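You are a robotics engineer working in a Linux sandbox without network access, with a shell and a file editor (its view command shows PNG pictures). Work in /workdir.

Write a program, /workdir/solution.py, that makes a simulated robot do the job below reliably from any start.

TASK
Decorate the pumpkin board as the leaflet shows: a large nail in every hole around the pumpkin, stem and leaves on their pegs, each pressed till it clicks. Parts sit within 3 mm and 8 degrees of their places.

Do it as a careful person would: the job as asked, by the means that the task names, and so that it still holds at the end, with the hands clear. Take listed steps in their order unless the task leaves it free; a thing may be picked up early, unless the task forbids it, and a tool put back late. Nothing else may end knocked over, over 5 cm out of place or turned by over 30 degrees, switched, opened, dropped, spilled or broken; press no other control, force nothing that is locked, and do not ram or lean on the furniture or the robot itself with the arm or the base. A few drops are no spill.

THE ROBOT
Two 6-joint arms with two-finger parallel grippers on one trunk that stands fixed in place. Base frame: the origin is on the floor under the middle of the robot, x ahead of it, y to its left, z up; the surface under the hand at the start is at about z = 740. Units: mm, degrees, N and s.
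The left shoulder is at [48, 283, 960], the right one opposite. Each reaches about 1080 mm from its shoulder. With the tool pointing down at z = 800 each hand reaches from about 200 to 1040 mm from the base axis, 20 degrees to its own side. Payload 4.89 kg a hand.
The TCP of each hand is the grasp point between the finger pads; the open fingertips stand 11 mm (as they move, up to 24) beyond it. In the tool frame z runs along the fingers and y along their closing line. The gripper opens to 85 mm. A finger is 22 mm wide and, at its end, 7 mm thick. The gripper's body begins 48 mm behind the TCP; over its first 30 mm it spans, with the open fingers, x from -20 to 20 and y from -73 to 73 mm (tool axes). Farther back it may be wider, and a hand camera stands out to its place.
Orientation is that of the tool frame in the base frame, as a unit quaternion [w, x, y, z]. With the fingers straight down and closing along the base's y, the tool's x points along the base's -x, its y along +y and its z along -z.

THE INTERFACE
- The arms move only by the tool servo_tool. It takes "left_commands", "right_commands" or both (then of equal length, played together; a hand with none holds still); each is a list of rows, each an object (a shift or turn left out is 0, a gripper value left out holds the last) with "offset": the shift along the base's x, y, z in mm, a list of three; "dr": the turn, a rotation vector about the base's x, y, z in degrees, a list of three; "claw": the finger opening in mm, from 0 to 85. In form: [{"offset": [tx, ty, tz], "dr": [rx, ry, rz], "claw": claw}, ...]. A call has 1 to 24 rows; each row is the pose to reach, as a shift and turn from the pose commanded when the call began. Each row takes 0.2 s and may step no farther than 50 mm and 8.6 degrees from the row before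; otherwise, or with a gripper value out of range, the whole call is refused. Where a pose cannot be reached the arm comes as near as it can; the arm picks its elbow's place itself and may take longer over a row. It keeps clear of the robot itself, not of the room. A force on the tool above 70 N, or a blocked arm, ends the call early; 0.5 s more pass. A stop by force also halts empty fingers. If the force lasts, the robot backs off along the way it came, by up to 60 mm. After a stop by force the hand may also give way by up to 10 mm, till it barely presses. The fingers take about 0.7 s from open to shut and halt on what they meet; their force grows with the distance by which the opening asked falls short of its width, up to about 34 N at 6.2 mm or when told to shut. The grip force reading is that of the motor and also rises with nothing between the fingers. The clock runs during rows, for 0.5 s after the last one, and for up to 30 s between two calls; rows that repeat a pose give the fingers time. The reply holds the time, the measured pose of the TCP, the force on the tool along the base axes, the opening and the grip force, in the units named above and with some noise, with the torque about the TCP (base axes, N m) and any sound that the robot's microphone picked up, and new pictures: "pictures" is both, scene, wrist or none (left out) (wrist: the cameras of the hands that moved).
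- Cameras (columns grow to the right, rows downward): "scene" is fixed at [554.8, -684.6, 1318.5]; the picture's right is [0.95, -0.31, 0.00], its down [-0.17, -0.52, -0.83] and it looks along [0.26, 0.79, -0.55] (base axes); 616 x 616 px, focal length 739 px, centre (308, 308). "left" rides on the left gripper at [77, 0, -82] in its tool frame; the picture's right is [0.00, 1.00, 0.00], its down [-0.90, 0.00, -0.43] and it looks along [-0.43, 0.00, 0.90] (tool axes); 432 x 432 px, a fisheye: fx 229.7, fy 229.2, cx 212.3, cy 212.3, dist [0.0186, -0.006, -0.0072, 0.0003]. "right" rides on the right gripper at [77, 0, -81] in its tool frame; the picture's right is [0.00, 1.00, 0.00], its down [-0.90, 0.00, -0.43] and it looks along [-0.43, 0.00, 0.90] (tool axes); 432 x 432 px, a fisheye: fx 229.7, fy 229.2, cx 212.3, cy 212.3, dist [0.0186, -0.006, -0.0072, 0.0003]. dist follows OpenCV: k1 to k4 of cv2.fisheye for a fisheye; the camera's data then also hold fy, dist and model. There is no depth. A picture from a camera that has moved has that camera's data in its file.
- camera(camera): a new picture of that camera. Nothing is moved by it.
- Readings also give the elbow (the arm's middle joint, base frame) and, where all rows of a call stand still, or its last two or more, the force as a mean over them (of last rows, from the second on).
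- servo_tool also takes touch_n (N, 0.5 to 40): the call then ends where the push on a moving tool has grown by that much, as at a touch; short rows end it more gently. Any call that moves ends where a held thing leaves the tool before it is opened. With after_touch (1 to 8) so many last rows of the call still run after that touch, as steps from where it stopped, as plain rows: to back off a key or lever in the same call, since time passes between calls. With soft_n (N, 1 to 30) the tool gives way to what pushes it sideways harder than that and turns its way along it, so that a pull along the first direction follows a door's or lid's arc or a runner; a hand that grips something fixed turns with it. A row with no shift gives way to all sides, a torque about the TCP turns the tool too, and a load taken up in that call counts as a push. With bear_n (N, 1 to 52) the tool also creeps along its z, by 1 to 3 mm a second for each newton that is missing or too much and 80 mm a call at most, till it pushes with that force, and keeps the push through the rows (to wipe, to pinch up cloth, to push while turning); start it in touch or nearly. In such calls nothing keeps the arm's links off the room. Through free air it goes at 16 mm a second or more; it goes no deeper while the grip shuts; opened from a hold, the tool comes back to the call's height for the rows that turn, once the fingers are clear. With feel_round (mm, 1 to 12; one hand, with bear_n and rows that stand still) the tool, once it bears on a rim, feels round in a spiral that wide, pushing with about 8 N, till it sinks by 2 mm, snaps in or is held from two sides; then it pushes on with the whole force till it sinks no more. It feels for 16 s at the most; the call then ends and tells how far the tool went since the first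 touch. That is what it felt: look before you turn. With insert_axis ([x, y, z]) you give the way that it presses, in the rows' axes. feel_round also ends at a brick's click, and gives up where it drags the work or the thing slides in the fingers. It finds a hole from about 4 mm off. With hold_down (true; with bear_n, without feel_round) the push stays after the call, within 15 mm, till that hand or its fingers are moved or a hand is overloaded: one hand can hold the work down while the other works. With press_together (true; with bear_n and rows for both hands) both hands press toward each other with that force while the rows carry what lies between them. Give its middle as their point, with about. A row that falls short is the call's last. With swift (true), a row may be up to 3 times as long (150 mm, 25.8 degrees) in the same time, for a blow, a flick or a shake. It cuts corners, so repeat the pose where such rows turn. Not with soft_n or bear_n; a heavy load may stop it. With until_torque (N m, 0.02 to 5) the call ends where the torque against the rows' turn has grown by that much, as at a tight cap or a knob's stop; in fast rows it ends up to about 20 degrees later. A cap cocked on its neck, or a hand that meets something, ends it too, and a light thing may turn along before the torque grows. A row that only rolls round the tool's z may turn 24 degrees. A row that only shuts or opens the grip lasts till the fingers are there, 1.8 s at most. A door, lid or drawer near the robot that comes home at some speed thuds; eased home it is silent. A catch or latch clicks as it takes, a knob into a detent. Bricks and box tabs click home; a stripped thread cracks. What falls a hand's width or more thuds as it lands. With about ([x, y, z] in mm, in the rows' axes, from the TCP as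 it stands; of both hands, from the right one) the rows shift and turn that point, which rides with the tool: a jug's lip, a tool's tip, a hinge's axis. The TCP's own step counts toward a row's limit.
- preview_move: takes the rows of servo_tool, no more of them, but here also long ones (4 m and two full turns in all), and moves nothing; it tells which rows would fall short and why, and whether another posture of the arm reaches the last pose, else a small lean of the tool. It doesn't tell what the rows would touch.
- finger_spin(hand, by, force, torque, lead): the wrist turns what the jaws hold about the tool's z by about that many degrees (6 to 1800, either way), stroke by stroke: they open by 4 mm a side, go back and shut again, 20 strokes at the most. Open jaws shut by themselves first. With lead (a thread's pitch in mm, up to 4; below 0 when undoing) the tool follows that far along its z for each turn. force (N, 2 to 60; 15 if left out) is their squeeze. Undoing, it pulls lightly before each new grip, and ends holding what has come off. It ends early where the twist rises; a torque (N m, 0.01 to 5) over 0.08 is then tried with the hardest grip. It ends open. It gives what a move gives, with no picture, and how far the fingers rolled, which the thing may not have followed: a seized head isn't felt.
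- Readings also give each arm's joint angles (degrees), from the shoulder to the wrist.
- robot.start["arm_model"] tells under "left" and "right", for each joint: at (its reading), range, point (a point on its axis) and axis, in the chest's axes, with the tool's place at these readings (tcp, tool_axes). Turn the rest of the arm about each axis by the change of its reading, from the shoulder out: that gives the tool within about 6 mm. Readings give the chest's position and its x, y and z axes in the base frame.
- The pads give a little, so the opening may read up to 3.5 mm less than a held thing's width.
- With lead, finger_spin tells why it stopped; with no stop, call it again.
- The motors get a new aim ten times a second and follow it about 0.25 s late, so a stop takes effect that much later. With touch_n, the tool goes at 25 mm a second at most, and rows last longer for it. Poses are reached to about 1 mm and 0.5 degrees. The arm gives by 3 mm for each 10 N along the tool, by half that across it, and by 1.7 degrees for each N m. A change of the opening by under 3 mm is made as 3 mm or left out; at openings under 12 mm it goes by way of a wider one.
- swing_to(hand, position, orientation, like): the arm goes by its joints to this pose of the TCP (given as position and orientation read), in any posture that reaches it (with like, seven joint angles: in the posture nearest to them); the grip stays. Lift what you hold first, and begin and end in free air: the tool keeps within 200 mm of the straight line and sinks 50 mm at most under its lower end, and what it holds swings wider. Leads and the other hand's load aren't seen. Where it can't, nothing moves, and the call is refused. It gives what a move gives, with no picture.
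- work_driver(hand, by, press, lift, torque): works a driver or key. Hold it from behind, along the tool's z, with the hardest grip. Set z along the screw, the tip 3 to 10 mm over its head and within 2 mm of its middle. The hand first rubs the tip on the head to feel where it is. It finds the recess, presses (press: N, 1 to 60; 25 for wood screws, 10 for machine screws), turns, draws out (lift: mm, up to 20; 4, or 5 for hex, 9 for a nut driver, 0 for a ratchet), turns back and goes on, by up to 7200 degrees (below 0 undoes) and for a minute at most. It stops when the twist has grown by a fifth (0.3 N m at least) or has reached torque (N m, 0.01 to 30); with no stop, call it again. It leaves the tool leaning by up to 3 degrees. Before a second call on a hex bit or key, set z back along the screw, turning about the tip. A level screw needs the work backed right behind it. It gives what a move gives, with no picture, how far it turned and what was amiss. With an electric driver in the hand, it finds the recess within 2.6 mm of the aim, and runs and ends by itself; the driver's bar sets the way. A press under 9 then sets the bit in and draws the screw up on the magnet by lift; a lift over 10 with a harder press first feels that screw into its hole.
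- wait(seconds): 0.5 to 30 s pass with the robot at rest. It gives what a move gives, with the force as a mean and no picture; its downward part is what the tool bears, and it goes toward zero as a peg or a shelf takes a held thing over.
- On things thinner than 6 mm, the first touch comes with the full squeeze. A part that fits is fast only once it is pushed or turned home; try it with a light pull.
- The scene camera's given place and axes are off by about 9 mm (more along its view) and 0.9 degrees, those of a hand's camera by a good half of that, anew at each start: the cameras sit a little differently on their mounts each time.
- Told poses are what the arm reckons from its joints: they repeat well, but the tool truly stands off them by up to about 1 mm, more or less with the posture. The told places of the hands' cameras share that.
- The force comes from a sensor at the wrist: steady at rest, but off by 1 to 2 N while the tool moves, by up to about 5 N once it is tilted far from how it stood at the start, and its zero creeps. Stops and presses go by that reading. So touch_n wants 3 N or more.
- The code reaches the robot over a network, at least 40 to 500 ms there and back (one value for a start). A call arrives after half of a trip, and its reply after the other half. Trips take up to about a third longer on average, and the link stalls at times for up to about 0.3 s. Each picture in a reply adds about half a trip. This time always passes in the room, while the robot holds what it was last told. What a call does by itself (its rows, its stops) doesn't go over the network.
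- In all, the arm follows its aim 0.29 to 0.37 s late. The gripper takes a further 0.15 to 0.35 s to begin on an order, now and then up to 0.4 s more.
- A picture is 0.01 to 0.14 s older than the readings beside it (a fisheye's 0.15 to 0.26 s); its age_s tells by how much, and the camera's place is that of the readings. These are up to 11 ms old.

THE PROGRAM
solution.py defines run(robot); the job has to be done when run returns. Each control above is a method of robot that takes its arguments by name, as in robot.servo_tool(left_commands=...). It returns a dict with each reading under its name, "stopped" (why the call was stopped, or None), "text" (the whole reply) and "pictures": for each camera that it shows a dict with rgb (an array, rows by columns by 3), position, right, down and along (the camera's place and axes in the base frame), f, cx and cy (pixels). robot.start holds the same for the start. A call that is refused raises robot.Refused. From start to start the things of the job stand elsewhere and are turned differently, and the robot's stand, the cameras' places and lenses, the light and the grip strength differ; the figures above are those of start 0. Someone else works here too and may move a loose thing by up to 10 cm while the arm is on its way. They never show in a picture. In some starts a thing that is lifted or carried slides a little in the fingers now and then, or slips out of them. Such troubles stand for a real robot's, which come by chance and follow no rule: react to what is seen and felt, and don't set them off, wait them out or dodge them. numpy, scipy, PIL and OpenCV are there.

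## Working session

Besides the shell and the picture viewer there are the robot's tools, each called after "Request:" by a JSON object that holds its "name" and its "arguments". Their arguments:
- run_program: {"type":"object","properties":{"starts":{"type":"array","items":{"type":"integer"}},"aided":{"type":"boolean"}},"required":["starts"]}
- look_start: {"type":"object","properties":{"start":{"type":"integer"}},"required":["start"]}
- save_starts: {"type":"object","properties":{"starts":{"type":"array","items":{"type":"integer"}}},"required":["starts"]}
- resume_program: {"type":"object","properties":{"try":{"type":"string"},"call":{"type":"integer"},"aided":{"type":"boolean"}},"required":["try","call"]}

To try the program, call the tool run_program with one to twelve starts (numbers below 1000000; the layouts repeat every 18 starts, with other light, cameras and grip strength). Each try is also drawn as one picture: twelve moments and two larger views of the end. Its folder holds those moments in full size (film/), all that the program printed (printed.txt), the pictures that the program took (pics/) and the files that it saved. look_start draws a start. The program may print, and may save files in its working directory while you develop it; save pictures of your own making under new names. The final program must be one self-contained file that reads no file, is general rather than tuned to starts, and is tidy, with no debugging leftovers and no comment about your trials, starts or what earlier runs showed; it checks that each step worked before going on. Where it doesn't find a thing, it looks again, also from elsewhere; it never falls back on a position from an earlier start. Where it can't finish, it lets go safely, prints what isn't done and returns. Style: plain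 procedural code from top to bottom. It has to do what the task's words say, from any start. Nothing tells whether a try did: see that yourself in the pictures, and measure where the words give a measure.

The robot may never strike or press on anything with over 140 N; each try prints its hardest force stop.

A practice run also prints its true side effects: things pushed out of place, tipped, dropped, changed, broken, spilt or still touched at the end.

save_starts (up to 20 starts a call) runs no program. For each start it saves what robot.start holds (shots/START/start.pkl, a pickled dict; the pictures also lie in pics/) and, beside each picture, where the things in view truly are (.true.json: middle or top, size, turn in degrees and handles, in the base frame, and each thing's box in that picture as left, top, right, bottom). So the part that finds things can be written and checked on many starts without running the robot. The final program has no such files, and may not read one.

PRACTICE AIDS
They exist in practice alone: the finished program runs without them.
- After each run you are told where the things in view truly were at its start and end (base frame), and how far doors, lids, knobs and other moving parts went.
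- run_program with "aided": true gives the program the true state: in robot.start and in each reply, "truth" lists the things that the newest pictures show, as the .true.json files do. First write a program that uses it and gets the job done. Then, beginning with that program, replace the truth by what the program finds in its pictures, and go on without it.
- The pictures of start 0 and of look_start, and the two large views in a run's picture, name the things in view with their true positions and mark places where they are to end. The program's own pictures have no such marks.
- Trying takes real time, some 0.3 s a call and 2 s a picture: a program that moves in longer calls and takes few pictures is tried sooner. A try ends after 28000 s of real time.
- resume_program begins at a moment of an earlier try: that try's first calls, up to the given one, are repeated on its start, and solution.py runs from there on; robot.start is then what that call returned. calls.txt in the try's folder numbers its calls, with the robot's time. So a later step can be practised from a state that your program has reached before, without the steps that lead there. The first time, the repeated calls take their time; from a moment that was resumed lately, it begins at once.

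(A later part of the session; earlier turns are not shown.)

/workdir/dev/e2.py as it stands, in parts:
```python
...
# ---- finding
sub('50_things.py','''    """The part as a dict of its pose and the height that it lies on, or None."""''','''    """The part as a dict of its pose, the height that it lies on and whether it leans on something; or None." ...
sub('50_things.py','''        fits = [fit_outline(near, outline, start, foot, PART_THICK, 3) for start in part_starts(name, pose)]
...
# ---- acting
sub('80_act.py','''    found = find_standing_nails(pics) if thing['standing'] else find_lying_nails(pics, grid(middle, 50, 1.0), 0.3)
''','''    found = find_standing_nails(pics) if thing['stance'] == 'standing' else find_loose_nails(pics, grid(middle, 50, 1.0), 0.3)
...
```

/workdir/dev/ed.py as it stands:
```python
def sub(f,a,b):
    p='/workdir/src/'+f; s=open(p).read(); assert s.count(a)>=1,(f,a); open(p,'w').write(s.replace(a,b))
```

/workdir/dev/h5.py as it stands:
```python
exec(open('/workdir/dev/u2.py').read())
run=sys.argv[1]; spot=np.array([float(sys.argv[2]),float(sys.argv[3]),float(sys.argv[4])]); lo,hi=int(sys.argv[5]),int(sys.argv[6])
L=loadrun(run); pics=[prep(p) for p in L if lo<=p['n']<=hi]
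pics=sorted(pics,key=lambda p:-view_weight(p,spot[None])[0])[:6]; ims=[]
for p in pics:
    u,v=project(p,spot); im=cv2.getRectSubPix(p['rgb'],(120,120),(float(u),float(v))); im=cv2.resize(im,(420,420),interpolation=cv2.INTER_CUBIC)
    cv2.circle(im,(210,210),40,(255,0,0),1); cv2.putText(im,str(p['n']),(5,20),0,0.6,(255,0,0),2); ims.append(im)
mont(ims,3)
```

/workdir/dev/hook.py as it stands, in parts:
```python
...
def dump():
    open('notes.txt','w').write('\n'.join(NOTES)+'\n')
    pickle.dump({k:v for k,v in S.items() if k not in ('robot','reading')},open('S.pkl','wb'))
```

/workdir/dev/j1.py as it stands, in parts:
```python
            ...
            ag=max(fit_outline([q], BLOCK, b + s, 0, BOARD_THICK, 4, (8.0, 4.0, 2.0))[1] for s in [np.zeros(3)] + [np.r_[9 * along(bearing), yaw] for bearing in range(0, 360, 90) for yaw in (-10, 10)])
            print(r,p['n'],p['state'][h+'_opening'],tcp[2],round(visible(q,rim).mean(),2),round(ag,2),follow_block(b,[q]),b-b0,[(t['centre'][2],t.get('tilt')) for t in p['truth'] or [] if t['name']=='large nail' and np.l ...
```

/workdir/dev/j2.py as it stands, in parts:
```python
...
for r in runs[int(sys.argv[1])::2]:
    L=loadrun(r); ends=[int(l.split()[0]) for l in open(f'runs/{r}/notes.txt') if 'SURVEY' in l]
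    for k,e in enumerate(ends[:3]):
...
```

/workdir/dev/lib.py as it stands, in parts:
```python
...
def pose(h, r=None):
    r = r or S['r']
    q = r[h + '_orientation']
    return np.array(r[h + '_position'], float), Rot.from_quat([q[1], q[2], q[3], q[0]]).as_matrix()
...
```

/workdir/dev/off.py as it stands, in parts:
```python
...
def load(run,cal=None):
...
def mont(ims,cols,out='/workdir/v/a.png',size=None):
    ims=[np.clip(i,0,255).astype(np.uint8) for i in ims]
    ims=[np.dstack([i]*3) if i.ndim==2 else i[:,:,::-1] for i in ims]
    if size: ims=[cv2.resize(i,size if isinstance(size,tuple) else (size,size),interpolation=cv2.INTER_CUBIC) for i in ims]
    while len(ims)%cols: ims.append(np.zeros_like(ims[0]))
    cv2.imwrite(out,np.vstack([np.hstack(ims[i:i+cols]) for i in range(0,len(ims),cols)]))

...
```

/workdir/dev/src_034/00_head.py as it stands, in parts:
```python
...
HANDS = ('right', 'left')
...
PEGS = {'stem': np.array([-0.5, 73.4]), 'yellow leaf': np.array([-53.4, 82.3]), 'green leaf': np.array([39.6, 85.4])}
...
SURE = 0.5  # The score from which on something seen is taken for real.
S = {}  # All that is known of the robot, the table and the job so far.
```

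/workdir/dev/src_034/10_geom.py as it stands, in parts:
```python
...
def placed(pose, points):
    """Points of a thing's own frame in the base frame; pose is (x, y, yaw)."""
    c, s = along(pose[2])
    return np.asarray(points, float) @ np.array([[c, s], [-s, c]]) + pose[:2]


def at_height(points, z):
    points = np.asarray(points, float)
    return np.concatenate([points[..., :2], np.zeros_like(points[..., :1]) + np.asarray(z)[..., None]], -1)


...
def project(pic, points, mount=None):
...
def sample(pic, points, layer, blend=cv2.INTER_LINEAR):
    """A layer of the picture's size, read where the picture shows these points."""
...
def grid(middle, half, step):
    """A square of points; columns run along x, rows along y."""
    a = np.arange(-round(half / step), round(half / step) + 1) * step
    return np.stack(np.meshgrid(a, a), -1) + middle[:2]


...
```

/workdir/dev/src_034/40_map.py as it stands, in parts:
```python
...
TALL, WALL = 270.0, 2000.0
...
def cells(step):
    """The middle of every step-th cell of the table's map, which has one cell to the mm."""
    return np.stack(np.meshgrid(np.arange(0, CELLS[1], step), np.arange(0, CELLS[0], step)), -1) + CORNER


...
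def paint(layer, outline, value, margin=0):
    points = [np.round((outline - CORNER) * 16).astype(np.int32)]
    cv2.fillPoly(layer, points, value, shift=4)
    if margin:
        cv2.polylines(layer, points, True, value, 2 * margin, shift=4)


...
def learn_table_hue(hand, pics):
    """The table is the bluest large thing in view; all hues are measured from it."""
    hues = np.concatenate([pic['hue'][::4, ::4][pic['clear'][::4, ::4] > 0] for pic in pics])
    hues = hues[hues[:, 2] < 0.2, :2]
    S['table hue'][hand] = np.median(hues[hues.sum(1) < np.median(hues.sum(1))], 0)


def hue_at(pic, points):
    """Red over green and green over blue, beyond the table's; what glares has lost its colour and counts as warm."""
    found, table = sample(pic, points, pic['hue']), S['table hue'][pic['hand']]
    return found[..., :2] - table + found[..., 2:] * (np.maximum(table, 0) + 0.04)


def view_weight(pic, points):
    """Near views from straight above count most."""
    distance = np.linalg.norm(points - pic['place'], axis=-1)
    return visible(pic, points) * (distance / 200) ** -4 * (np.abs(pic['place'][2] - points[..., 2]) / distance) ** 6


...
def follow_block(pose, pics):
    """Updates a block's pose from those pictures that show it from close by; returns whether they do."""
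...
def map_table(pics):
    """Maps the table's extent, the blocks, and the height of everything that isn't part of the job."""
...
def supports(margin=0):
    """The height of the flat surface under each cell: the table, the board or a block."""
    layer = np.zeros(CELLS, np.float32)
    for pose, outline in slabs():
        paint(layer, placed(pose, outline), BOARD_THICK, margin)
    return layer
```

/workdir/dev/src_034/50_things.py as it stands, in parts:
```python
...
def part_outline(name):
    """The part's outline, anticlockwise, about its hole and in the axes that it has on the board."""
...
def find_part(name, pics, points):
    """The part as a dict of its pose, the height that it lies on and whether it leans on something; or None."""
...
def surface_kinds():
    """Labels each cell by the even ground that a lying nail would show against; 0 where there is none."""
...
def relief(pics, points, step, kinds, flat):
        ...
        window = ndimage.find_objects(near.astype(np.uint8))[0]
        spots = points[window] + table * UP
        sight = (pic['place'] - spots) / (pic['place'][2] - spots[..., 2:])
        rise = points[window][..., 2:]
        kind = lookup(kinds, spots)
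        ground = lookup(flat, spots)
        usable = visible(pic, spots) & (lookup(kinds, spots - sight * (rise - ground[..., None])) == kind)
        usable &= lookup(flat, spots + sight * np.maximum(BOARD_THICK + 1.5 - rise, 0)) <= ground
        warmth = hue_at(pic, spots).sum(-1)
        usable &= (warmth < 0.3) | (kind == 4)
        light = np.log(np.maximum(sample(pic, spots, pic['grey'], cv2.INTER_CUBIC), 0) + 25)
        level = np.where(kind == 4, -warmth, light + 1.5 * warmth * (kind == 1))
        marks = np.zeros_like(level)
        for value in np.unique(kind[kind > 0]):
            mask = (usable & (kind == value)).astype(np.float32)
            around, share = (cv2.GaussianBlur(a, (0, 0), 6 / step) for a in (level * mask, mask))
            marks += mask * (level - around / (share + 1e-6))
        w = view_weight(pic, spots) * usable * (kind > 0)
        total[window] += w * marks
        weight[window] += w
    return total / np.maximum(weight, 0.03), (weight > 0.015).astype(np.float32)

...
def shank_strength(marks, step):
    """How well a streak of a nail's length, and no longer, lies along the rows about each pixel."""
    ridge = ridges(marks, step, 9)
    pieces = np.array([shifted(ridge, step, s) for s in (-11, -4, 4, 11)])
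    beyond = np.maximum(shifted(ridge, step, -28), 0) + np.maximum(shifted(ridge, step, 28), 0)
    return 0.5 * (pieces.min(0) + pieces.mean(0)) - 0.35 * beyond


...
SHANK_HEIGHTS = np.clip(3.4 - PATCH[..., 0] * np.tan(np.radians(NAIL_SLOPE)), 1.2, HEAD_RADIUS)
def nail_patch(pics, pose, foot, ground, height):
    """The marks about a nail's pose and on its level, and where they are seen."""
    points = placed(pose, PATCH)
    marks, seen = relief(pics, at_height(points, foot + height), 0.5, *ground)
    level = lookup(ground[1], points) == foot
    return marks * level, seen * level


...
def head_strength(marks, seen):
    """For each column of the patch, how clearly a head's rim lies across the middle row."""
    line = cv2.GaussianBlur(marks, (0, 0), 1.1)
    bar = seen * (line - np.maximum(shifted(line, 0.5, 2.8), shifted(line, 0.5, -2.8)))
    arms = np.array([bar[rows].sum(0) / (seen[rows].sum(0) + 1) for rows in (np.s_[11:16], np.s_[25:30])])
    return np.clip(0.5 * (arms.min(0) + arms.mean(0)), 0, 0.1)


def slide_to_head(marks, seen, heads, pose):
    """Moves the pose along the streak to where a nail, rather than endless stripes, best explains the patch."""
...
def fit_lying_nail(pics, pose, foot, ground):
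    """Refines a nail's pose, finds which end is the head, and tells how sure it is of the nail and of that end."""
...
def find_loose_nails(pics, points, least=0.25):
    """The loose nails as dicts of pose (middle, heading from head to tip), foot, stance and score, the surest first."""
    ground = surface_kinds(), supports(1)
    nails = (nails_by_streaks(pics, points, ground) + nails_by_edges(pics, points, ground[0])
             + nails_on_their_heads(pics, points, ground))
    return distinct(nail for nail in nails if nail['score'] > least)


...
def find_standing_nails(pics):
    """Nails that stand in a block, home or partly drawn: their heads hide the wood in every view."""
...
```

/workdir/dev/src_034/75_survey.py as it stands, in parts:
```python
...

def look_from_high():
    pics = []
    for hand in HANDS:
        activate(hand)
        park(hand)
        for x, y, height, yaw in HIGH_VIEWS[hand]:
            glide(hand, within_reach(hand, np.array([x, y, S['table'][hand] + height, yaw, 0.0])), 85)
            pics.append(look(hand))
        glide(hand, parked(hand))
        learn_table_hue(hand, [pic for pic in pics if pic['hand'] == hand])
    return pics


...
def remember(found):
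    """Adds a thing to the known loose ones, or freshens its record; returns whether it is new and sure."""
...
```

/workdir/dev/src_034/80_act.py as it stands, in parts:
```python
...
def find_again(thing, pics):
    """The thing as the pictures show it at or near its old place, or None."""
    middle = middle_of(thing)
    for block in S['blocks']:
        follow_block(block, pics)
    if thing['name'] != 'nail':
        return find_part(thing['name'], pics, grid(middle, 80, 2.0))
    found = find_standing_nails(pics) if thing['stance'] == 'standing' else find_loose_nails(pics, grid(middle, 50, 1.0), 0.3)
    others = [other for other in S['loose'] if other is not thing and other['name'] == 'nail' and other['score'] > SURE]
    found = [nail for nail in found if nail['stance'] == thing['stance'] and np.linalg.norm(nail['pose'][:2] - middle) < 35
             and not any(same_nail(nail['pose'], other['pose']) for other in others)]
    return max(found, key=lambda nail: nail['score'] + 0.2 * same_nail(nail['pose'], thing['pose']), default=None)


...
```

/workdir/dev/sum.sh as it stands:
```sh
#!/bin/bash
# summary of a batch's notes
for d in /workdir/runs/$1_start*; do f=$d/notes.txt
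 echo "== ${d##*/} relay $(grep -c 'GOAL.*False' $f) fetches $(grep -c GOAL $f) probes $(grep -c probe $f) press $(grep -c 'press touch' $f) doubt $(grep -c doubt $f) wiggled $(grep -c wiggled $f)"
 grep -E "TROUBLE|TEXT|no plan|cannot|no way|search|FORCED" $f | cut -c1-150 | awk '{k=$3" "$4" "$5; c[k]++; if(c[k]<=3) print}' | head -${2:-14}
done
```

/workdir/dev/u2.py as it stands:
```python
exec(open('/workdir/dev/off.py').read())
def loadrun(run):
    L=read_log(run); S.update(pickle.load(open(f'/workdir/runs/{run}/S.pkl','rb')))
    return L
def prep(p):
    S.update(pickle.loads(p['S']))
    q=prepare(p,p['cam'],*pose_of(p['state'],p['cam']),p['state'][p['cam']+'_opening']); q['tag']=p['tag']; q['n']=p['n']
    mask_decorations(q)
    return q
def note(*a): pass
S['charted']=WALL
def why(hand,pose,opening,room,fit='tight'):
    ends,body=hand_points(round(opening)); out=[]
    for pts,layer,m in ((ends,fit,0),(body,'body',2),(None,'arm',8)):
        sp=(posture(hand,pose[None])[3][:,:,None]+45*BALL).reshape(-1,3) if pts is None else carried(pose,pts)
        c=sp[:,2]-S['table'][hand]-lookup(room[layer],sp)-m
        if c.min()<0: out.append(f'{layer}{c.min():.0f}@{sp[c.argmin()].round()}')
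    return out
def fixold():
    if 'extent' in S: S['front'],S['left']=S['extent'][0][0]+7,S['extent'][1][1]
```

```bash
cd /workdir; bash dev/sum.sh 034; grep -h " block " runs/034_start84/notes.txt runs/034_start69/notes.txt; grep -A12 "rim" runs/034_start84/notes.txt | cut -c1-140 | head -40
```

```text
== 034_start37 relay 18 fetches 37 probes 18 press 0 doubt 10 wiggled 2
587 t1245 TEXT stopped in row 15 (right hand): the held thing left the tool; the commanded pose is now the measured one
587 t1245 TROUBLE RuntimeError('the right hand was stopped on its way') 
587 t1245 search [ 579.8 -200.1]
598 t1256 search [ 763.09 -265.91]
732 t1538 TEXT stopped in row 16 (left hand): the held thing left the tool; the commanded pose is now the measured one
732 t1538 TROUBLE RuntimeError('the left hand was stopped on its way') 
732 t1538 search [614.2 272.7]
960 t1999 cannot grip
== 034_start39 relay 16 fetches 35 probes 21 press 1 doubt 10 wiggled 2
337 t804 search [746.7  189.16]
1028 t2416 search [746.45 189.39]
1076 t2524 cannot grip
== 034_start52 relay 11 fetches 30 probes 20 press 0 doubt 1 wiggled 3
== 034_start69 relay 12 fetches 31 probes 16 press 0 doubt 1 wiggled 2
201 t493 cannot grip
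360 t861 TEXT stopped in row 5 (left hand): the held thing left the tool; the commanded pose is now the measured one
360 t861 TROUBLE RuntimeError('the left hand was stopped on its way') 
360 t861 search [601.5 -76.8]
769 t1862 cannot grip
== 034_start77 relay 18 fetches 37 probes 20 press 1 doubt 2 wiggled 1
432 t845 TEXT stopped in row 4 (left hand): the held thing left the tool; the commanded pose is now the measured one
432 t845 TROUBLE RuntimeError('the left hand was stopped on its way') 
432 t845 search [571.4  45.6]
505 t974 TEXT stopped in row 15 (left hand): the held thing left the tool; the commanded pose is now the measured one
505 t974 TROUBLE RuntimeError('the left hand was stopped on its way') 
505 t974 search [561.3 -22.3]
745 t1437 TEXT stopped in row 6 (right hand): the held thing left the tool; the commanded pose is now the measured one
745 t1437 TROUBLE RuntimeError('the right hand was stopped on its way') 
745 t1437 search [ 562.2 -162.2]
== 034_start84 relay 14 fetches 34 probes 16 press 1 doubt 4 wiggled 2
480 t1067 TEXT stopped in row 4 (right hand): the held thing left the tool; the commanded pose is now the measured one
480 t1067 TROUBLE RuntimeError('the right hand was stopped on its way') 
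480 t1067 search [753.6  11.8]
572 t1270 TEXT stopped in row 24 (left hand): the held thing left the tool; the commanded pose is now the measured one
572 t1270 TROUBLE RuntimeError('the left hand was stopped on its way') 
572 t1270 search [584.   65.4]
522 t1157 block [ 0.36  8.88 13.  ] 1.00
912 t2029 block [ 2.94  1.28 -3.15] 0.96
423 t949 GOAL 5 left rim -30 False
429 t959 doubt (array([719.45, 248.44,   0.  ]), 0.97, 0.0)
436 t969 look nail [719.99 248.81   0.  ] 0.76 -> (array([719.43, 248.65,   0.  ]), 0.96, 0.0)
440 t980 take left rim -30 0 [-1.  0. 17.] touched False 0.00 [-0.66 -0.05  0.67]
442 t984 width 10.90 40.70
447 t992 GOAL 5 right shank 0 False
453 t1004 look nail [ 800.29 -242.09  333.31] 1.01 -> (array([ 800.08, -242.11,  333.05]), 0.93, 0.72)
457 t1014 take right shank 0 0 [ 0.    0.   21.06] touched True 0.59 [ 0.29 -0.05  0.23]
459 t1017 width 3.10 35.60
463 t1031 laid [ 560. -120.   60.] 0.03 3.10
465 t1034 GOAL 5 right head 50.00 True
471 t1046 look nail [ 560. -120.   60.] 1.00 -> (array([ 560.07, -119.23,   59.78]), 0.99, 0.51)
475 t1055 take right head 50.00 180 [-7.3  0.  20.6] touched True 0.42 [-0.13 -0.57  0.15]
477 t1058 width 10.40 41.20
480 t1067 TEXT stopped in row 4 (right hand): the held thing left the tool; the commanded pose is now the measured one
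480 t1067 TROUBLE RuntimeError('the right hand was stopped on its way') 
--
888 t1973 GOAL 15 left rim -30 False
893 t1980 doubt (array([719.68, 248.04,   0.  ]), 0.99, 0.0)
900 t1990 look nail [719.43 248.65   0.  ] 0.96 -> (array([717.55, 248.38,   0.  ]), 0.91, 0.0)
904 t2002 take left rim -30 30 [-1.  0. 17.] touched False 0.00 [0.27 0.1  0.27]
906 t2005 width 10.40 40.30
912 t2029 block [ 2.94  1.28 -3.15] 0.96
917 t2046 laid [580. 160.  40.] -0.50 10.40
919 t2050 GOAL 15 left head 50.00 True
924 t2056 look nail [580. 160.  40.] 1.00 -> (array([578.91, 156.07,  43.66]), 0.96, 0.59)
928 t2065 take left head 50.00 180 [-7.3  0.  20.6] touched True 0.03 [-0.24 -0.49 -0.24]
930 t2068 width 10.40 41.30
934 t2078 board [809.39  25.79 270.06]
939 t2087 nail 15 yaw 0.00 drop 0.70 True [-0.51 -0.66]
941 t2093 probe (0, 0) 4.50 [-0.15  0.1 ]
942 t2098 pushed 12.50 [ 1.15 -0.1 ] True [2.0, -0.3, 15.5]
```

```bash
cd /workdir; grep -n -B22 -A16 "SURVEY" runs/034_start39/notes.txt | tail -42 | cut -c1-330; grep SURVEY runs/034_start39/notes.txt | head -1
```

```text
18-158 t371 pushed [ 0.34 -1.21 -0.97] False [-1.1, -3.2, 12.8]
19-165 t385 on peg [1.24 0.28 0.61]
--
212-803 t1899 board [684.4   29.52 181.02]
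213-808 t1909 nail 13 yaw -20.00 drop 0.20 True [-0.19  0.4 ]
214-810 t1915 probe (0, 0) 4.50 [ 0.24 -0.06]
215-811 t1920 pushed 12.20 [0.77 0.24] True [1.3, -0.1, 17.0]
216-813 t1924 GOAL 14 left shank 10 False
217-819 t1936 look nail [952.41 330.51 239.04] 1.02 -> (array([953.39, 331.03, 238.44]), 0.99, 0.5)
218-823 t1946 take left shank 10 0 [-1.5   0.   22.69] touched True 0.46 [-0.07 -0.09  0.1 ]
219-825 t1949 width 3.00 26.50
220-830 t1967 laid [580. 240.  40.] -0.20 3.00
221-832 t1971 GOAL 14 left head 50.00 True
222-838 t1983 look nail [580. 240.  40.] 1.00 -> (array([581.  , 238.83,  41.46]), 0.96, 0.6)
223-842 t1993 take left head 50.00 180 [-7.3  0.  20.6] touched True 0.23 [-0.25 -0.21 -0.04]
224-844 t1996 width 10.30 32.10
225-848 t2006 board [684.34  29.74 181.01]
226-853 t2016 nail 14 yaw -20.00 drop 0.50 True [-0.28  0.2 ]
227-855 t2022 probe (0, 0) 3.10 [0.14 0.13]
228-856 t2027 pushed 12.30 [ 0.61 -0.01] True [2.3, 0.0, 15.4]
229-858 t2032 GOAL 15 left faces 0 False
230-864 t2042 doubt None
231-871 t2058 look nail [745.76 189.55 176.65] 0.36 -> None
232-909 t2135 leaflet 988.00 30.00 0.94
233-1015 t2358 leaflet 989.00 30.00 0.97
234:1015 t2358 SURVEY [('na', [746.0, 189.0, 177.0], 0.98), ('na', [647.0, -28.0, 161.0], 0.34), ('na', [584.0, 23.0, 288.0], 0.3), ('na', [639.0, 132.0, 256.0], 0.26)]
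235-1015 t2358 GOAL 15 left faces 20 False
236-1021 t2400 doubt None
237-1028 t2416 look nail [746.45 189.39 177.45] 0.98 -> None
238-1028 t2416 search [746.45 189.39]
239-1038 t2431 doubt None
240-1047 t2458 look nail [647.33 -28.44 160.92] 0.34 -> None
241-1047 t2458 doubt None
242-1057 t2486 look nail [584.24  22.92 288.  ] 0.30 -> None
243-1057 t2486 doubt None
244-1064 t2506 look nail [638.88 131.89 256.  ] 0.26 -> (array([672.08, 138.23,  88.  ]), 0.31, 0.19)
245-1064 t2506 GOAL 15 left shank 0 False
246-1069 t2514 doubt None
247-1076 t2524 look nail [672.08 138.23  88.  ] 0.31 -> (array([643.05, 130.94, 244.  ]), 0.31, 0.21)
248-1076 t2524 cannot grip
249-1076 t2524 GOAL 15 left faces 0 False
250-1082 t2540 doubt None
115 t238 SURVEY [('st', [766.0, -246.0, 89.0], 1.0), ('ye', [701.0, 358.0, 9.0], 1.0), ('gr', [867.0, 204.0, 275.0], 1.0), ('na', [695.0, 308.0, 169.0], 1.06), ('na', [777.0, 338.0, 218.0], 1.06), ('na', [914.0, 1.0, 199.0], 1.05), ('na', [861.0, -20.0, 266.0], 1.04), ('na', [943.0, -141.0, 138.0], 1.02), ('na', [952.0, 331.0, 239.0], 1.02), ('na', [747.0, 189.0, 177.0], 1.0), ('na', [572.0, -144.0, 288.0], 0.9), ('na', [937.0, 230.0, 73.0], 0.88), ('na', [872.0, -226.0, 280.0], 0.88), ('na', [892.0, 58.0, 60.0], 0.84), ('na', [891.0, -152.0, 342.0], 0.83), ('na', [912.0, -84.0, 240.0], 0.8), ('na', [612.0, -197.0, 107.0], 0.77), ('na', [697.0, 191.0, 174.0], 0.76), ('na', [710.0, -126.0, 20.0], 0.64), ('na', [767.0, -223.0, 8.0], 0.33)]
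```

```bash
cd /workdir; grep -n -E "74[56]\.[0-9]+ +189" runs/034_start39/notes.txt | cut -c1-170; tail -22 runs/034_start39/notes.txt | cut -c1-170; python3 dev/h5.py 034_start39 746 189 743 1016 1030
```

```text
76:337 t804 look nail [746.7  189.16 177.28] 1.00 -> None
77:337 t804 search [746.7  189.16]
231:871 t2058 look nail [745.76 189.55 176.65] 0.36 -> None
237:1028 t2416 look nail [746.45 189.39 177.45] 0.98 -> None
238:1028 t2416 search [746.45 189.39]
251:1089 t2556 look nail [746.24 189.68 176.75] 0.37 -> (array([746.47, 189.52, 176.79]), 0.3, 0.19)
1047 t2458 doubt None
1057 t2486 look nail [584.24  22.92 288.  ] 0.30 -> None
1057 t2486 doubt None
1064 t2506 look nail [638.88 131.89 256.  ] 0.26 -> (array([672.08, 138.23,  88.  ]), 0.31, 0.19)
1064 t2506 GOAL 15 left shank 0 False
1069 t2514 doubt None
1076 t2524 look nail [672.08 138.23  88.  ] 0.31 -> (array([643.05, 130.94, 244.  ]), 0.31, 0.21)
1076 t2524 cannot grip
1076 t2524 GOAL 15 left faces 0 False
1082 t2540 doubt None
1089 t2556 look nail [746.24 189.68 176.75] 0.37 -> (array([746.47, 189.52, 176.79]), 0.3, 0.19)
1095 t2576 take left faces 0 90 [11.    0.   26.18] touched False -1.50 [ 0.67  0.33 -1.09]
1097 t2580 width 1.90 26.00
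1102 t2599 laid [600. 240.  40.] -0.50 1.90
1104 t2603 GOAL 15 left head 50.00 True
1110 t2617 look nail [600. 240.  40.] 1.00 -> (array([600.87, 239.78,  39.77]), 0.95, 0.58)
1114 t2628 take left head 50.00 180 [-7.3  0.  20.6] touched True 0.13 [-0.55  0.27 -0.14]
1116 t2631 width 10.30 31.60
1119 t2639 board [684.74  30.11 180.98]
1124 t2649 nail 15 yaw -60.00 drop 1.00 True [ 0.18 -0.23]
1126 t2655 probe (0, 0) 4.50 [0.35 0.28]
1127 t2660 pushed 12.80 [0.58 0.49] True [1.7, -0.9, 16.2]
```

View /workdir/v/a.png

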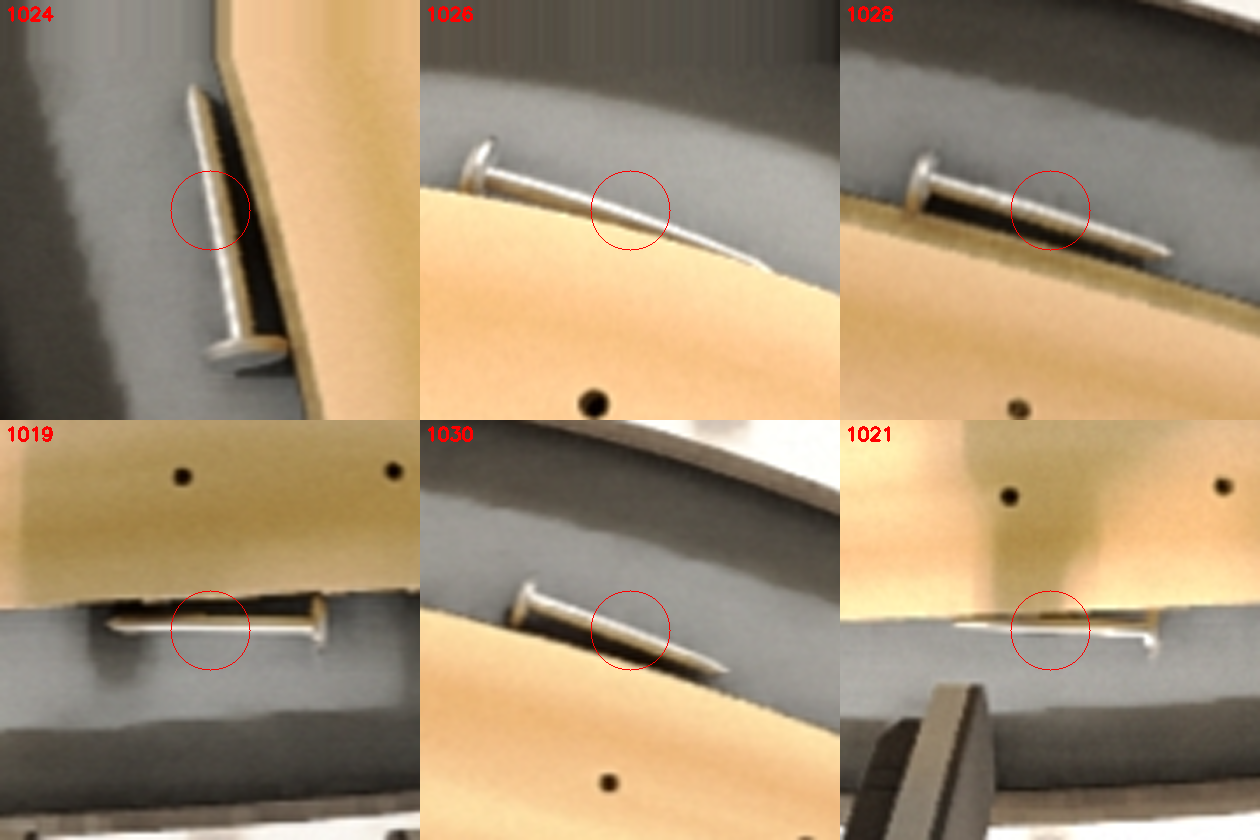

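```bash
cd /workdir; cat > dev/j4.py <<'E'
exec(open('/workdir/dev/u2.py').read())
L=loadrun('034_start39'); pose=np.array([746.45,189.4,177.4]); ims=[]
for lo,hi in ((1016,1028),(859,871),(325,337),(1029,1038),(872,1015)):
    pics=[prep(p) for p in L if lo<=p['n']<=hi]
    pics=sorted(pics, key=lambda pic: -view_weight(pic, at_height(pose, 740)))[:8]
    for b in S['blocks']: follow_block(b,pics)
    ground=surface_kinds(),supports(1)
    marks,seen=nail_patch(pics,pose,0.,ground,SHANK_HEIGHTS)
    f=fit_lying_nail(pics,pose,0.,ground)
    print(lo,S['blocks'],f['pose'],round(f['score'],2),round(f['lead'],2),'strength',shank_strength(marks, 0.5)[19:22, 76:85].max().round(3),'flank',seen[14:18, 46:90].mean().round(2), seen[23:27, 46:90].mean().round(2),
      slide_to_head(marks,seen,head_strength(*nail_patch(pics,pose,0.,ground,8.0)),pose)[1].round(2),[(n['pose'].round(),round(n['score'],2)) for n in find_loose_nails(pics,grid(pose,50,1.0),0.1) if np.linalg.norm(n['pose'][:2]-pose[:2])<20])
    ims+= [np.dstack([128+marks*300]*2+[(128+marks*300)*seen])]
mont(ims,2,size=(640,164))
E
python3 dev/j4.py
```

```text
1016 [array([759.94, 230.91,   0.02]), array([ 759.59, -179.67,    0.08])] [746.4  189.61 176.85] 0.25 0.08 strength 0.396 flank 0.02 1.0 0.69 [(array([746., 190., 177.]), np.float64(0.25))]
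859 [array([759.91, 230.88,   0.08]), array([ 759.4 , -180.14,   -0.08])] [746.65 189.66 176.82] 0.23 0.09 strength 0.401 flank 0.0 1.0 0.61 [(array([747., 190., 177.]), np.float64(0.21))]
325 [array([759.9 , 230.85,   0.03]), array([ 759.98, -178.77,   -0.29])] [746.59 189.56 176.72] 0.26 0.15 strength 0.369 flank 0.0 1.0 0.74 [(array([747., 190., 177.]), np.float64(0.26))]
1029 [array([759.88, 230.92,   0.06]), array([ 759.59, -179.67,    0.08])] [746.2  189.69 176.8 ] 0.35 0.17 strength 0.373 flank 0.27 1.0 0.72 [(array([746., 190., 177.]), np.float64(0.37))]
872 [array([760.05, 230.83,   0.19]), array([ 759.6 , -179.8 ,    0.07])] [746.48 189.39 177.47] 0.98 0.51 strength 0.557 flank 0.47 1.0 0.98 [(array([746., 189., 177.]), np.float64(0.98))]
```

View /workdir/v/a.png

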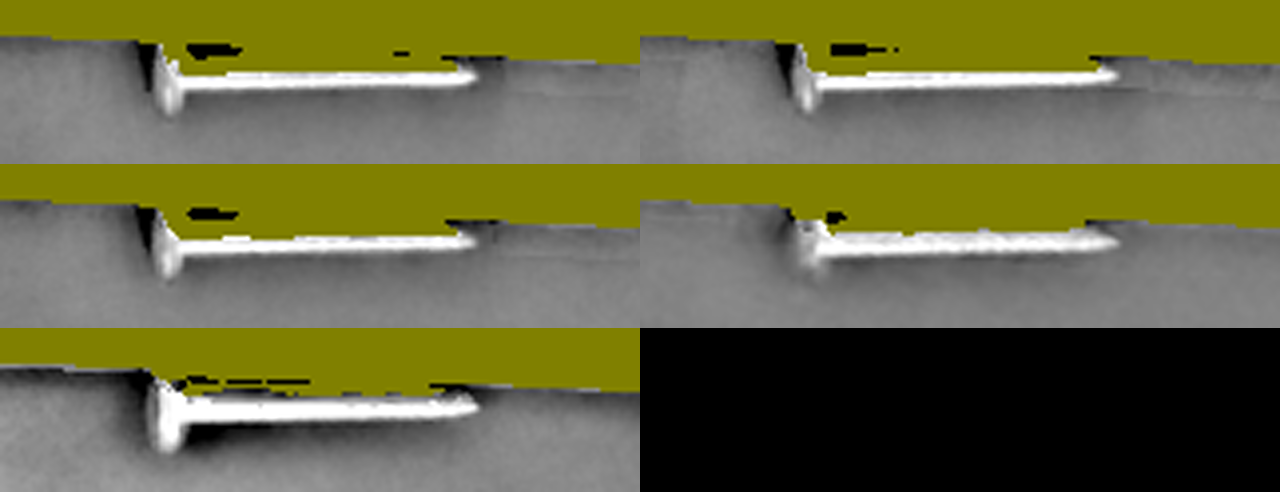

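```bash
cd /workdir; cat > dev/j5.py <<'E'
# regression: nail finding on logged surveys (first of each run) ; usage j5.py half tag
exec(open('/workdir/dev/u2.py').read())
import os
runs=[r for r in sorted(os.listdir('runs')) if r[:3] in ('016','017','021','025','034')]
res={}
for r in runs[int(sys.argv[1])::2]:
    L=loadrun(r); e=[int(l.split()[0]) for l in open(f'runs/{r}/notes.txt') if 'SURVEY' in l][0]
    ps=[p for p in L if p['n']<=e]; pics=[prep(p) for p in ps]; T=[]
    for p in ps:
        for t in p['truth'] or []:
            if t['name']=='large nail' and t['centre'][2]<750 and not any(np.linalg.norm(np.subtract(t['centre'][:2],u))<6 for u in T): T.append(np.array(t['centre'][:2]))
    cache=f'/tmp/map_{r}.pkl'
    if os.path.exists(cache): S.update(pickle.load(open(cache,'rb')))
    else:
        S['charted']=WALL
        for h in HANDS: learn_table_hue(h,[p for p in pics if p['hand']==h and 'look_from_high' in p['tag']])
        map_table(pics); S['loose']=[]
        for name in PEGS:
            part=find_part(name,pics,cells(2))
            if part: paint(S['others'], placed(part['pose'], part_outline(name)), 0, 14); remember(part)
        pickle.dump(dict(S),open(cache,'wb'))
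    N=find_loose_nails(pics,cells(1)[360:1400,100:900],0.15)
    d=np.array([[np.linalg.norm(n['pose'][:2]-t) for t in T] for n in N])
    true=sorted(round(max([float(n['score']) for n,x in zip(N,d[:,k]) if x<7],default=0),2) for k in range(len(T)))
    false=[(round(float(n['score']),2),n['pose'][:2].round().tolist()) for n,x in zip(N,d.min(1)) if x>=7 and n['score']>0.3]
    print(r,len(T),true[:3],false[:3],flush=True)
E
cat > dev/par2.sh <<'E'
cd /workdir; export OMP_NUM_THREADS=1; (python3 dev/$1 0 $2 > /tmp/a.txt 2>&1 &  python3 dev/$1 1 $2 > /tmp/b.txt 2>&1; wait); sort /tmp/a.txt /tmp/b.txt
E
time bash dev/par2.sh j5.py | tee /tmp/j5_base.txt
```

```text
Still running in the background as job /tmp/bash_jobs.1000/8e199e221397 (pid 5169).
```

```bash
cd /workdir; python3 - <<'E'
import os,re,collections
c=collections.Counter(); tot=collections.Counter()
for r in sorted(os.listdir('runs')):
    if r[:3] not in ('016','017','021','025','034','015','014'): continue
    f=f'runs/{r}/notes.txt'
    if not os.path.exists(f): continue
    L=open(f).read().split('\n'); g=None; hist=[]
    for i,l in enumerate(L):
        if ' GOAL ' in l: g=l.split('GOAL ')[1]; hist=[]
        if ' width ' in l and g: tot[g.split()[-3]]+=1
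        w=l.split()
        if len(w)>2: hist.append(w[2])
        if 'left the tool' in l or 'has slipped' in l or 'has shifted' in l:
            nxt=[x for x in L[i:i+6] if 'search' in x][:1]
            forced=any('FORCED' in x for x in L[max(0,i-4):i+2])
            print(r,w[0],g,hist[-2],l.split('TEXT')[-1][:20], 'FORCED' if forced else '', nxt and nxt[0].split('search')[1]); c[g.split()[-3]]+=1
print(c,tot)
E
```

```text
014_start0 119 stem right sides 10 False width  stopped in row 8 (r   [ 827.9 -282.6]
014_start0 634 6 right shank 10 False width  stopped in row 22 (   [613.4  57.3]
014_start0 795 8 left head 50.00 True probe  stopped in row 18 (   [592.5 100.6]
014_start0 964 12 left shank 0 False width  stopped in row 8 (l   [821.2 362.9]
014_start0 988 12 left shank 0 False width  stopped in row 18 (   [577.4 178.4]
014_start1 463 3 right shank 20 False TEXT  stops so far: 1 sto   [ 609.9 -227.7]
014_start1 761 10 right shank 10 False width  stops so far: 1 sto   [ 881.9 -120.9]
015_start0 394 1 right shank 40 False width  stopped in row 8 (r   [951.6 104.8]
015_start0 744 6 left shank 0 False width  stopped in row 8 (l   [648.5 196.9]
015_start0 806 7 left head 50.00 True board  stopped in row 5 (l   [733.8  29.8]
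015_start0 1031 11 right shank 0 False width  stopped in row 6 (r   [ 693.3 -247.7]
016_start22 291 0 left faces 0 False width  stopped in row 6 (l   [649.6 177.7]
016_start22 408 3 left shank 0 False width  stopped in row 4 (l   [ 657.6 -120.4]
016_start22 433 3 left shank 0 False width  stopped in row 6 (l   [608.8  26.4]
016_start22 621 7 right head 50.00 True width  stopped in row 8 (r   [770.6   6.1]
016_start23 200 stem right sides 10 True wiggled  stopped in row 6 (r   [ 512.3 -231. ]
016_start23 743 4 left shank 10 False width  stopped in row 8 (l   [ 654.5 -193.7]
017_start26 134 stem right sides 10 True width 134 t274 TROUBLE Run  []
017_start27 614 10 left head 50.00 True width  stopped in row 19 (   [549.9 144. ]
017_start27 733 12 right head 50.00 True width  stopped in row 14 (   [ 523.9 -202.7]
017_start27 1727 15 left shank 10 False width  stopped in row 6 (l   [ 711.3 -127.5]
017_start28 132 stem right sides 10 True width 132 t289 TROUBLE Run  []
017_start28 270 1 left shank 0 False width  stopped in row 10 (   [569.6 139.5]
017_start28 429 4 right head 50.00 True width  stopped in row 11 (   [679.9  74.8]
017_start28 563 7 right faces 0 False width  stopped in row 7 (r   [ 852.5 -197.5]
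017_start41 132 stem right askew 30 False width 132 t263 TROUBLE Run  []
017_start41 1069 5 left shank 0 False width  stopped in row 7 (l   [538.3  70.3]
017_start41 1111 5 right faces 0 False width  stopped in row 23 (   [ 659.8 -177.4]
017_start41 1203 6 left head 50.00 True width  stopped in row 20 (   [752.5 -15.3]
017_start48 152 stem right sides 20 True width  stopped in row 9 (r   [888.   24.9]
017_start48 585 0 right head 50.00 True width  stopped in row 11 (   [604.5 -90. ]
017_start48 710 3 left shank 0 False width  stopped in row 2 (l   [577.4  97.3]
017_start48 765 4 left head -34.00 True board 765 t1730 TROUBLE Ru   [556.9  80.7]
017_start48 766 4 left head -34.00 True TROUBLE  stopped in row 24 (   [556.9  80.7]
021_start31 380 3 left faces 0 False width  stopped in row 11 (   [505.9 188.1]
021_start32 575 8 right head 50.00 True width  stopped in row 5 (r   [ 584.8 -126.6]
021_start32 628 9 left head 50.00 True width  stopped in row 24 (   [753.3  39. ]
021_start32 651 9 left shank 0 False width  stopped in row 8 (l   [749.   37.7]
021_start32 677 9 right head 50.00 True width  stopped in row 21 (   [585.6 -44.5]
021_start36 344 2 right shank 10 False width  stopped in row 7 (r   [ 891.4 -143.9]
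021_start36 421 3 right head 50.00 True board  stopped in row 4 (r   [779.2 -81.4]
025_start29 501 6 right head 50.00 True width  stopped in row 19 (   [677.2   3. ]
025_start29 587 7 right head 50.00 True width  stopped in row 11 (   [616.5 -64.3]
025_start45 310 2 right shank 10 False width  stopped in row 4 (r   [ 896.  -139.6]
025_start51 574 10 right shank 10 False width  stopped in row 23 (   [ 599.1 -146.3]
025_start66 449 5 left head -34.00 True width  stopped in row 7 (l  []
025_start66 824 14 right head -34.00 True width  stopped in row 7 (r  []
034_start37 587 9 right shank 10 False width  stopped in row 15 (   [ 579.8 -200.1]
034_start37 732 11 left shank 0 False width  stopped in row 16 (   [614.2 272.7]
034_start69 360 4 left shank 0 False width  stopped in row 5 (l   [601.5 -76.8]
034_start77 432 4 left shank 10 False width  stopped in row 4 (l   [571.4  45.6]
034_start77 505 5 left shank 0 False width  stopped in row 15 (   [561.3 -22.3]
034_start77 745 9 right shank 0 False width  stopped in row 6 (r   [ 562.2 -162.2]
034_start84 480 5 right head 50.00 True width  stopped in row 4 (r   [753.6  11.8]
034_start84 572 7 left shank 0 False width  stopped in row 24 (   [584.   65.4]
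Counter({'shank': 26, 'head': 19, 'sides': 5, 'faces': 4, 'askew': 1}) Counter({'head': 738, 'shank': 407, 'sides': 172, 'faces': 95, 'askew': 8, 'stalk': 5, 'rim': 3, 'ends': 2})
```

```bash
cat /tmp/j5_base.txt; cat /tmp/bash_jobs.1000/8e199e221397/stderr
```

```text
016_start19 16 [0.77, 0.86, 0.88] []
016_start20 15 [0.48, 0.66, 0.77] [(0.91, [637.0, -249.0])]
016_start22 16 [0.66, 0.79, 0.82] [(0.34, [710.0, -102.0]), (0.32, [841.0, -311.0]), (0.31, [865.0, -52.0])]
016_start23 15 [0.69, 0.72, 0.74] [(0.94, [655.0, -194.0]), (0.3, [969.0, 137.0]), (0.3, [1050.0, -274.0])]
016_start30 15 [0.47, 0.59, 0.7] [(0.43, [945.0, 84.0])]
016_start33 15 [0.65, 0.67, 0.68] [(0.33, [681.0, 256.0])]
017_start25 16 [0.64, 0.66, 0.74] [(0.33, [988.0, 235.0])]
017_start26 16 [0.81, 0.85, 0.87] []
017_start27 16 [0.64, 0.65, 0.71] [(0.35, [685.0, -148.0])]
017_start28 16 [0.76, 0.78, 0.81] []
017_start41 15 [0.63, 0.74, 0.77] [(1.0, [655.0, -195.0])]
017_start48 15 [0.48, 0.6, 0.77] [(0.34, [685.0, -153.0]), (0.33, [945.0, 121.0])]
021_start21 16 [0.68, 0.81, 0.83] []
021_start24 16 [0.71, 0.71, 0.72] [(0.33, [969.0, 79.0]), (0.33, [925.0, 205.0])]
021_start31 16 [0.65, 0.76, 0.81] []
021_start32 15 [0.68, 0.79, 0.8] [(0.93, [959.0, -95.0]), (0.31, [926.0, 154.0])]
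021_start35 16 [0.66, 0.76, 0.82] [(0.39, [982.0, -190.0]), (0.33, [859.0, -213.0])]
021_start36 16 [0.53, 0.61, 0.76] []
025_start29 15 [0.46, 0.7, 0.74] [(0.92, [888.0, -283.0]), (0.38, [987.0, 233.0]), (0.33, [685.0, -153.0])]
025_start34 16 [0.49, 0.73, 0.76] [(0.31, [881.0, 325.0])]
025_start45 16 [0.68, 0.72, 0.83] []
025_start51 14 [0.7, 0.73, 0.78] [(0.66, [873.0, -202.0])]
025_start59 16 [0.81, 0.81, 0.84] [(0.36, [924.0, -62.0])]
025_start66 15 [0.57, 0.63, 0.72] [(0.45, [944.0, 84.0])]
034_start37 16 [0.56, 0.67, 0.69] [(0.38, [547.0, 82.0]), (0.33, [685.0, 257.0]), (0.32, [567.0, 105.0])]
034_start39 16 [0.64, 0.76, 0.77] [(0.33, [767.0, -223.0])]
034_start52 16 [0.61, 0.79, 0.8] [(0.48, [645.0, 63.0]), (0.3, [882.0, 324.0])]
034_start69 15 [0.7, 0.73, 0.75] []
034_start77 16 [0.79, 0.81, 0.9] [(0.37, [924.0, -62.0])]
034_start84 15 [0.59, 0.62, 0.73] [(0.36, [945.0, 85.0]), (0.31, [684.0, 258.0])]

real	11m58.473s
user	23m35.477s
sys	0m5.360s
```

```bash
cd /workdir; python3 - <<'E'
import sys,re; sys.path.insert(0,'dev')
from ed import sub
sub('50_things.py','''        warmth = hue_at(pic, spots).sum(-1)
        usable &= (warmth < 0.3) | (kind == 4)
        light = np.log(np.maximum(sample(pic, spots, pic['grey'], cv2.INTER_CUBIC), 0) + 25)
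''','''        light = np.log(np.maximum(sample(pic, spots, pic['grey'], cv2.INTER_CUBIC), 0) + 25)
        warmth = hue_at(pic, spots).sum(-1)
        usable &= (warmth < 0.3) | (kind == 4) | (light < 4.3) & (kind == 1)
''')
E
python3 dev/j4.py | cut -c70-
```

```text
08])] [746.47 189.63 176.7 ] 0.7 0.08 strength 0.474 flank 0.52 1.0 0.65 [(array([746., 190., 177.]), np.float64(0.69))]
8])] [746.87 189.66 176.59] 0.77 0.27 strength 0.481 flank 0.5 1.0 0.71 [(array([747., 190., 177.]), np.float64(0.76))]
9])] [746.74 189.58 176.46] 0.92 0.26 strength 0.46 flank 0.69 1.0 0.73 [(array([747., 190., 176.]), np.float64(0.92))]
08])] [746.49 189.65 176.73] 0.79 0.23 strength 0.47 flank 0.75 1.0 0.68 [(array([746., 190., 177.]), np.float64(0.8))]
7])] [746.39 189.44 177.32] 0.95 0.47 strength 0.698 flank 1.0 1.0 0.95 [(array([746., 189., 177.]), np.float64(0.96))]
```

View /workdir/v/a.png

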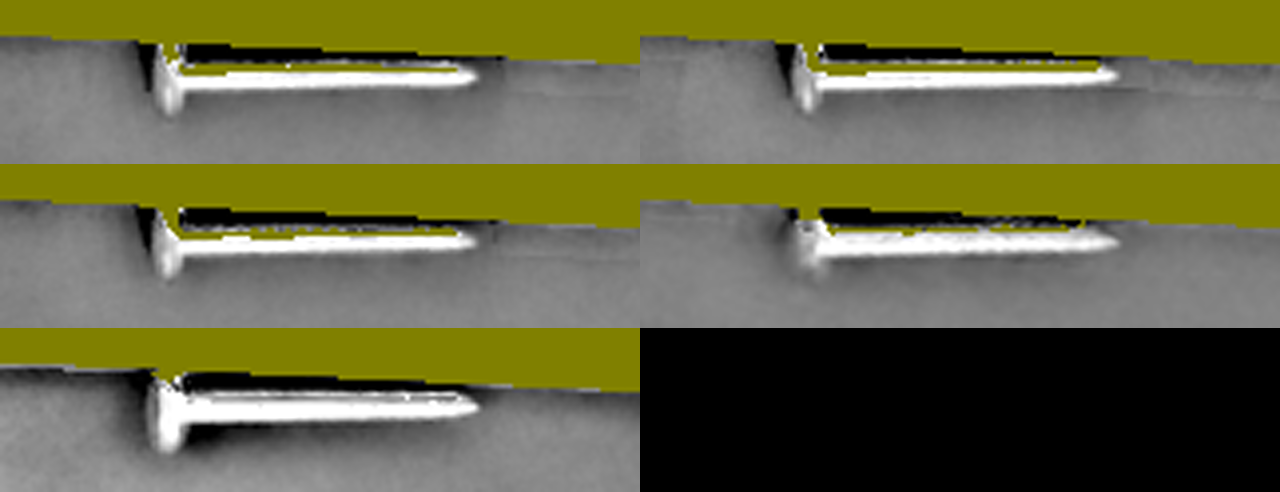

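```bash
cd /workdir; python3 - <<'E'
import sys,re; sys.path.insert(0,'dev')
from ed import sub
sub('80_act.py','''    found = find_standing_nails(pics) if thing['stance'] == 'standing' else find_loose_nails(pics, grid(middle, 50, 1.0), 0.3)
''','''    least = 0.2 if thing['score'] > SURE else 0.3
    found = find_standing_nails(pics) if thing['stance'] == 'standing' else find_loose_nails(pics, grid(middle, 50, 1.0), least)
''')
E
(OMP_NUM_THREADS=1 nohup sh -c "python3 dev/j5.py 0; python3 dev/j5.py 1" > /tmp/j5_b.txt 2>&1 &) ; cat > dev/j6.py <<'E'
exec(open('/workdir/dev/u2.py').read())
L=loadrun('024_start35'); ims=[]
for n,spot in ((1150,(684,98,759)),(1230,(915,-3,767)),(1397,(917,109,767)),(1542,(674,97,752)),(1650,(687,-79,760))):
    pics=[prep(p) for p in [p for p in L if p['n']>n][:5]]
    for p in pics:
        u,v=project(p,np.array(spot,float)); im=cv2.getRectSubPix(p['rgb'],(110,110),(float(u),float(v))); ims.append(im)
mont(ims,5,size=270)
E
python3 dev/j6.py
```

```text
(no output)
```

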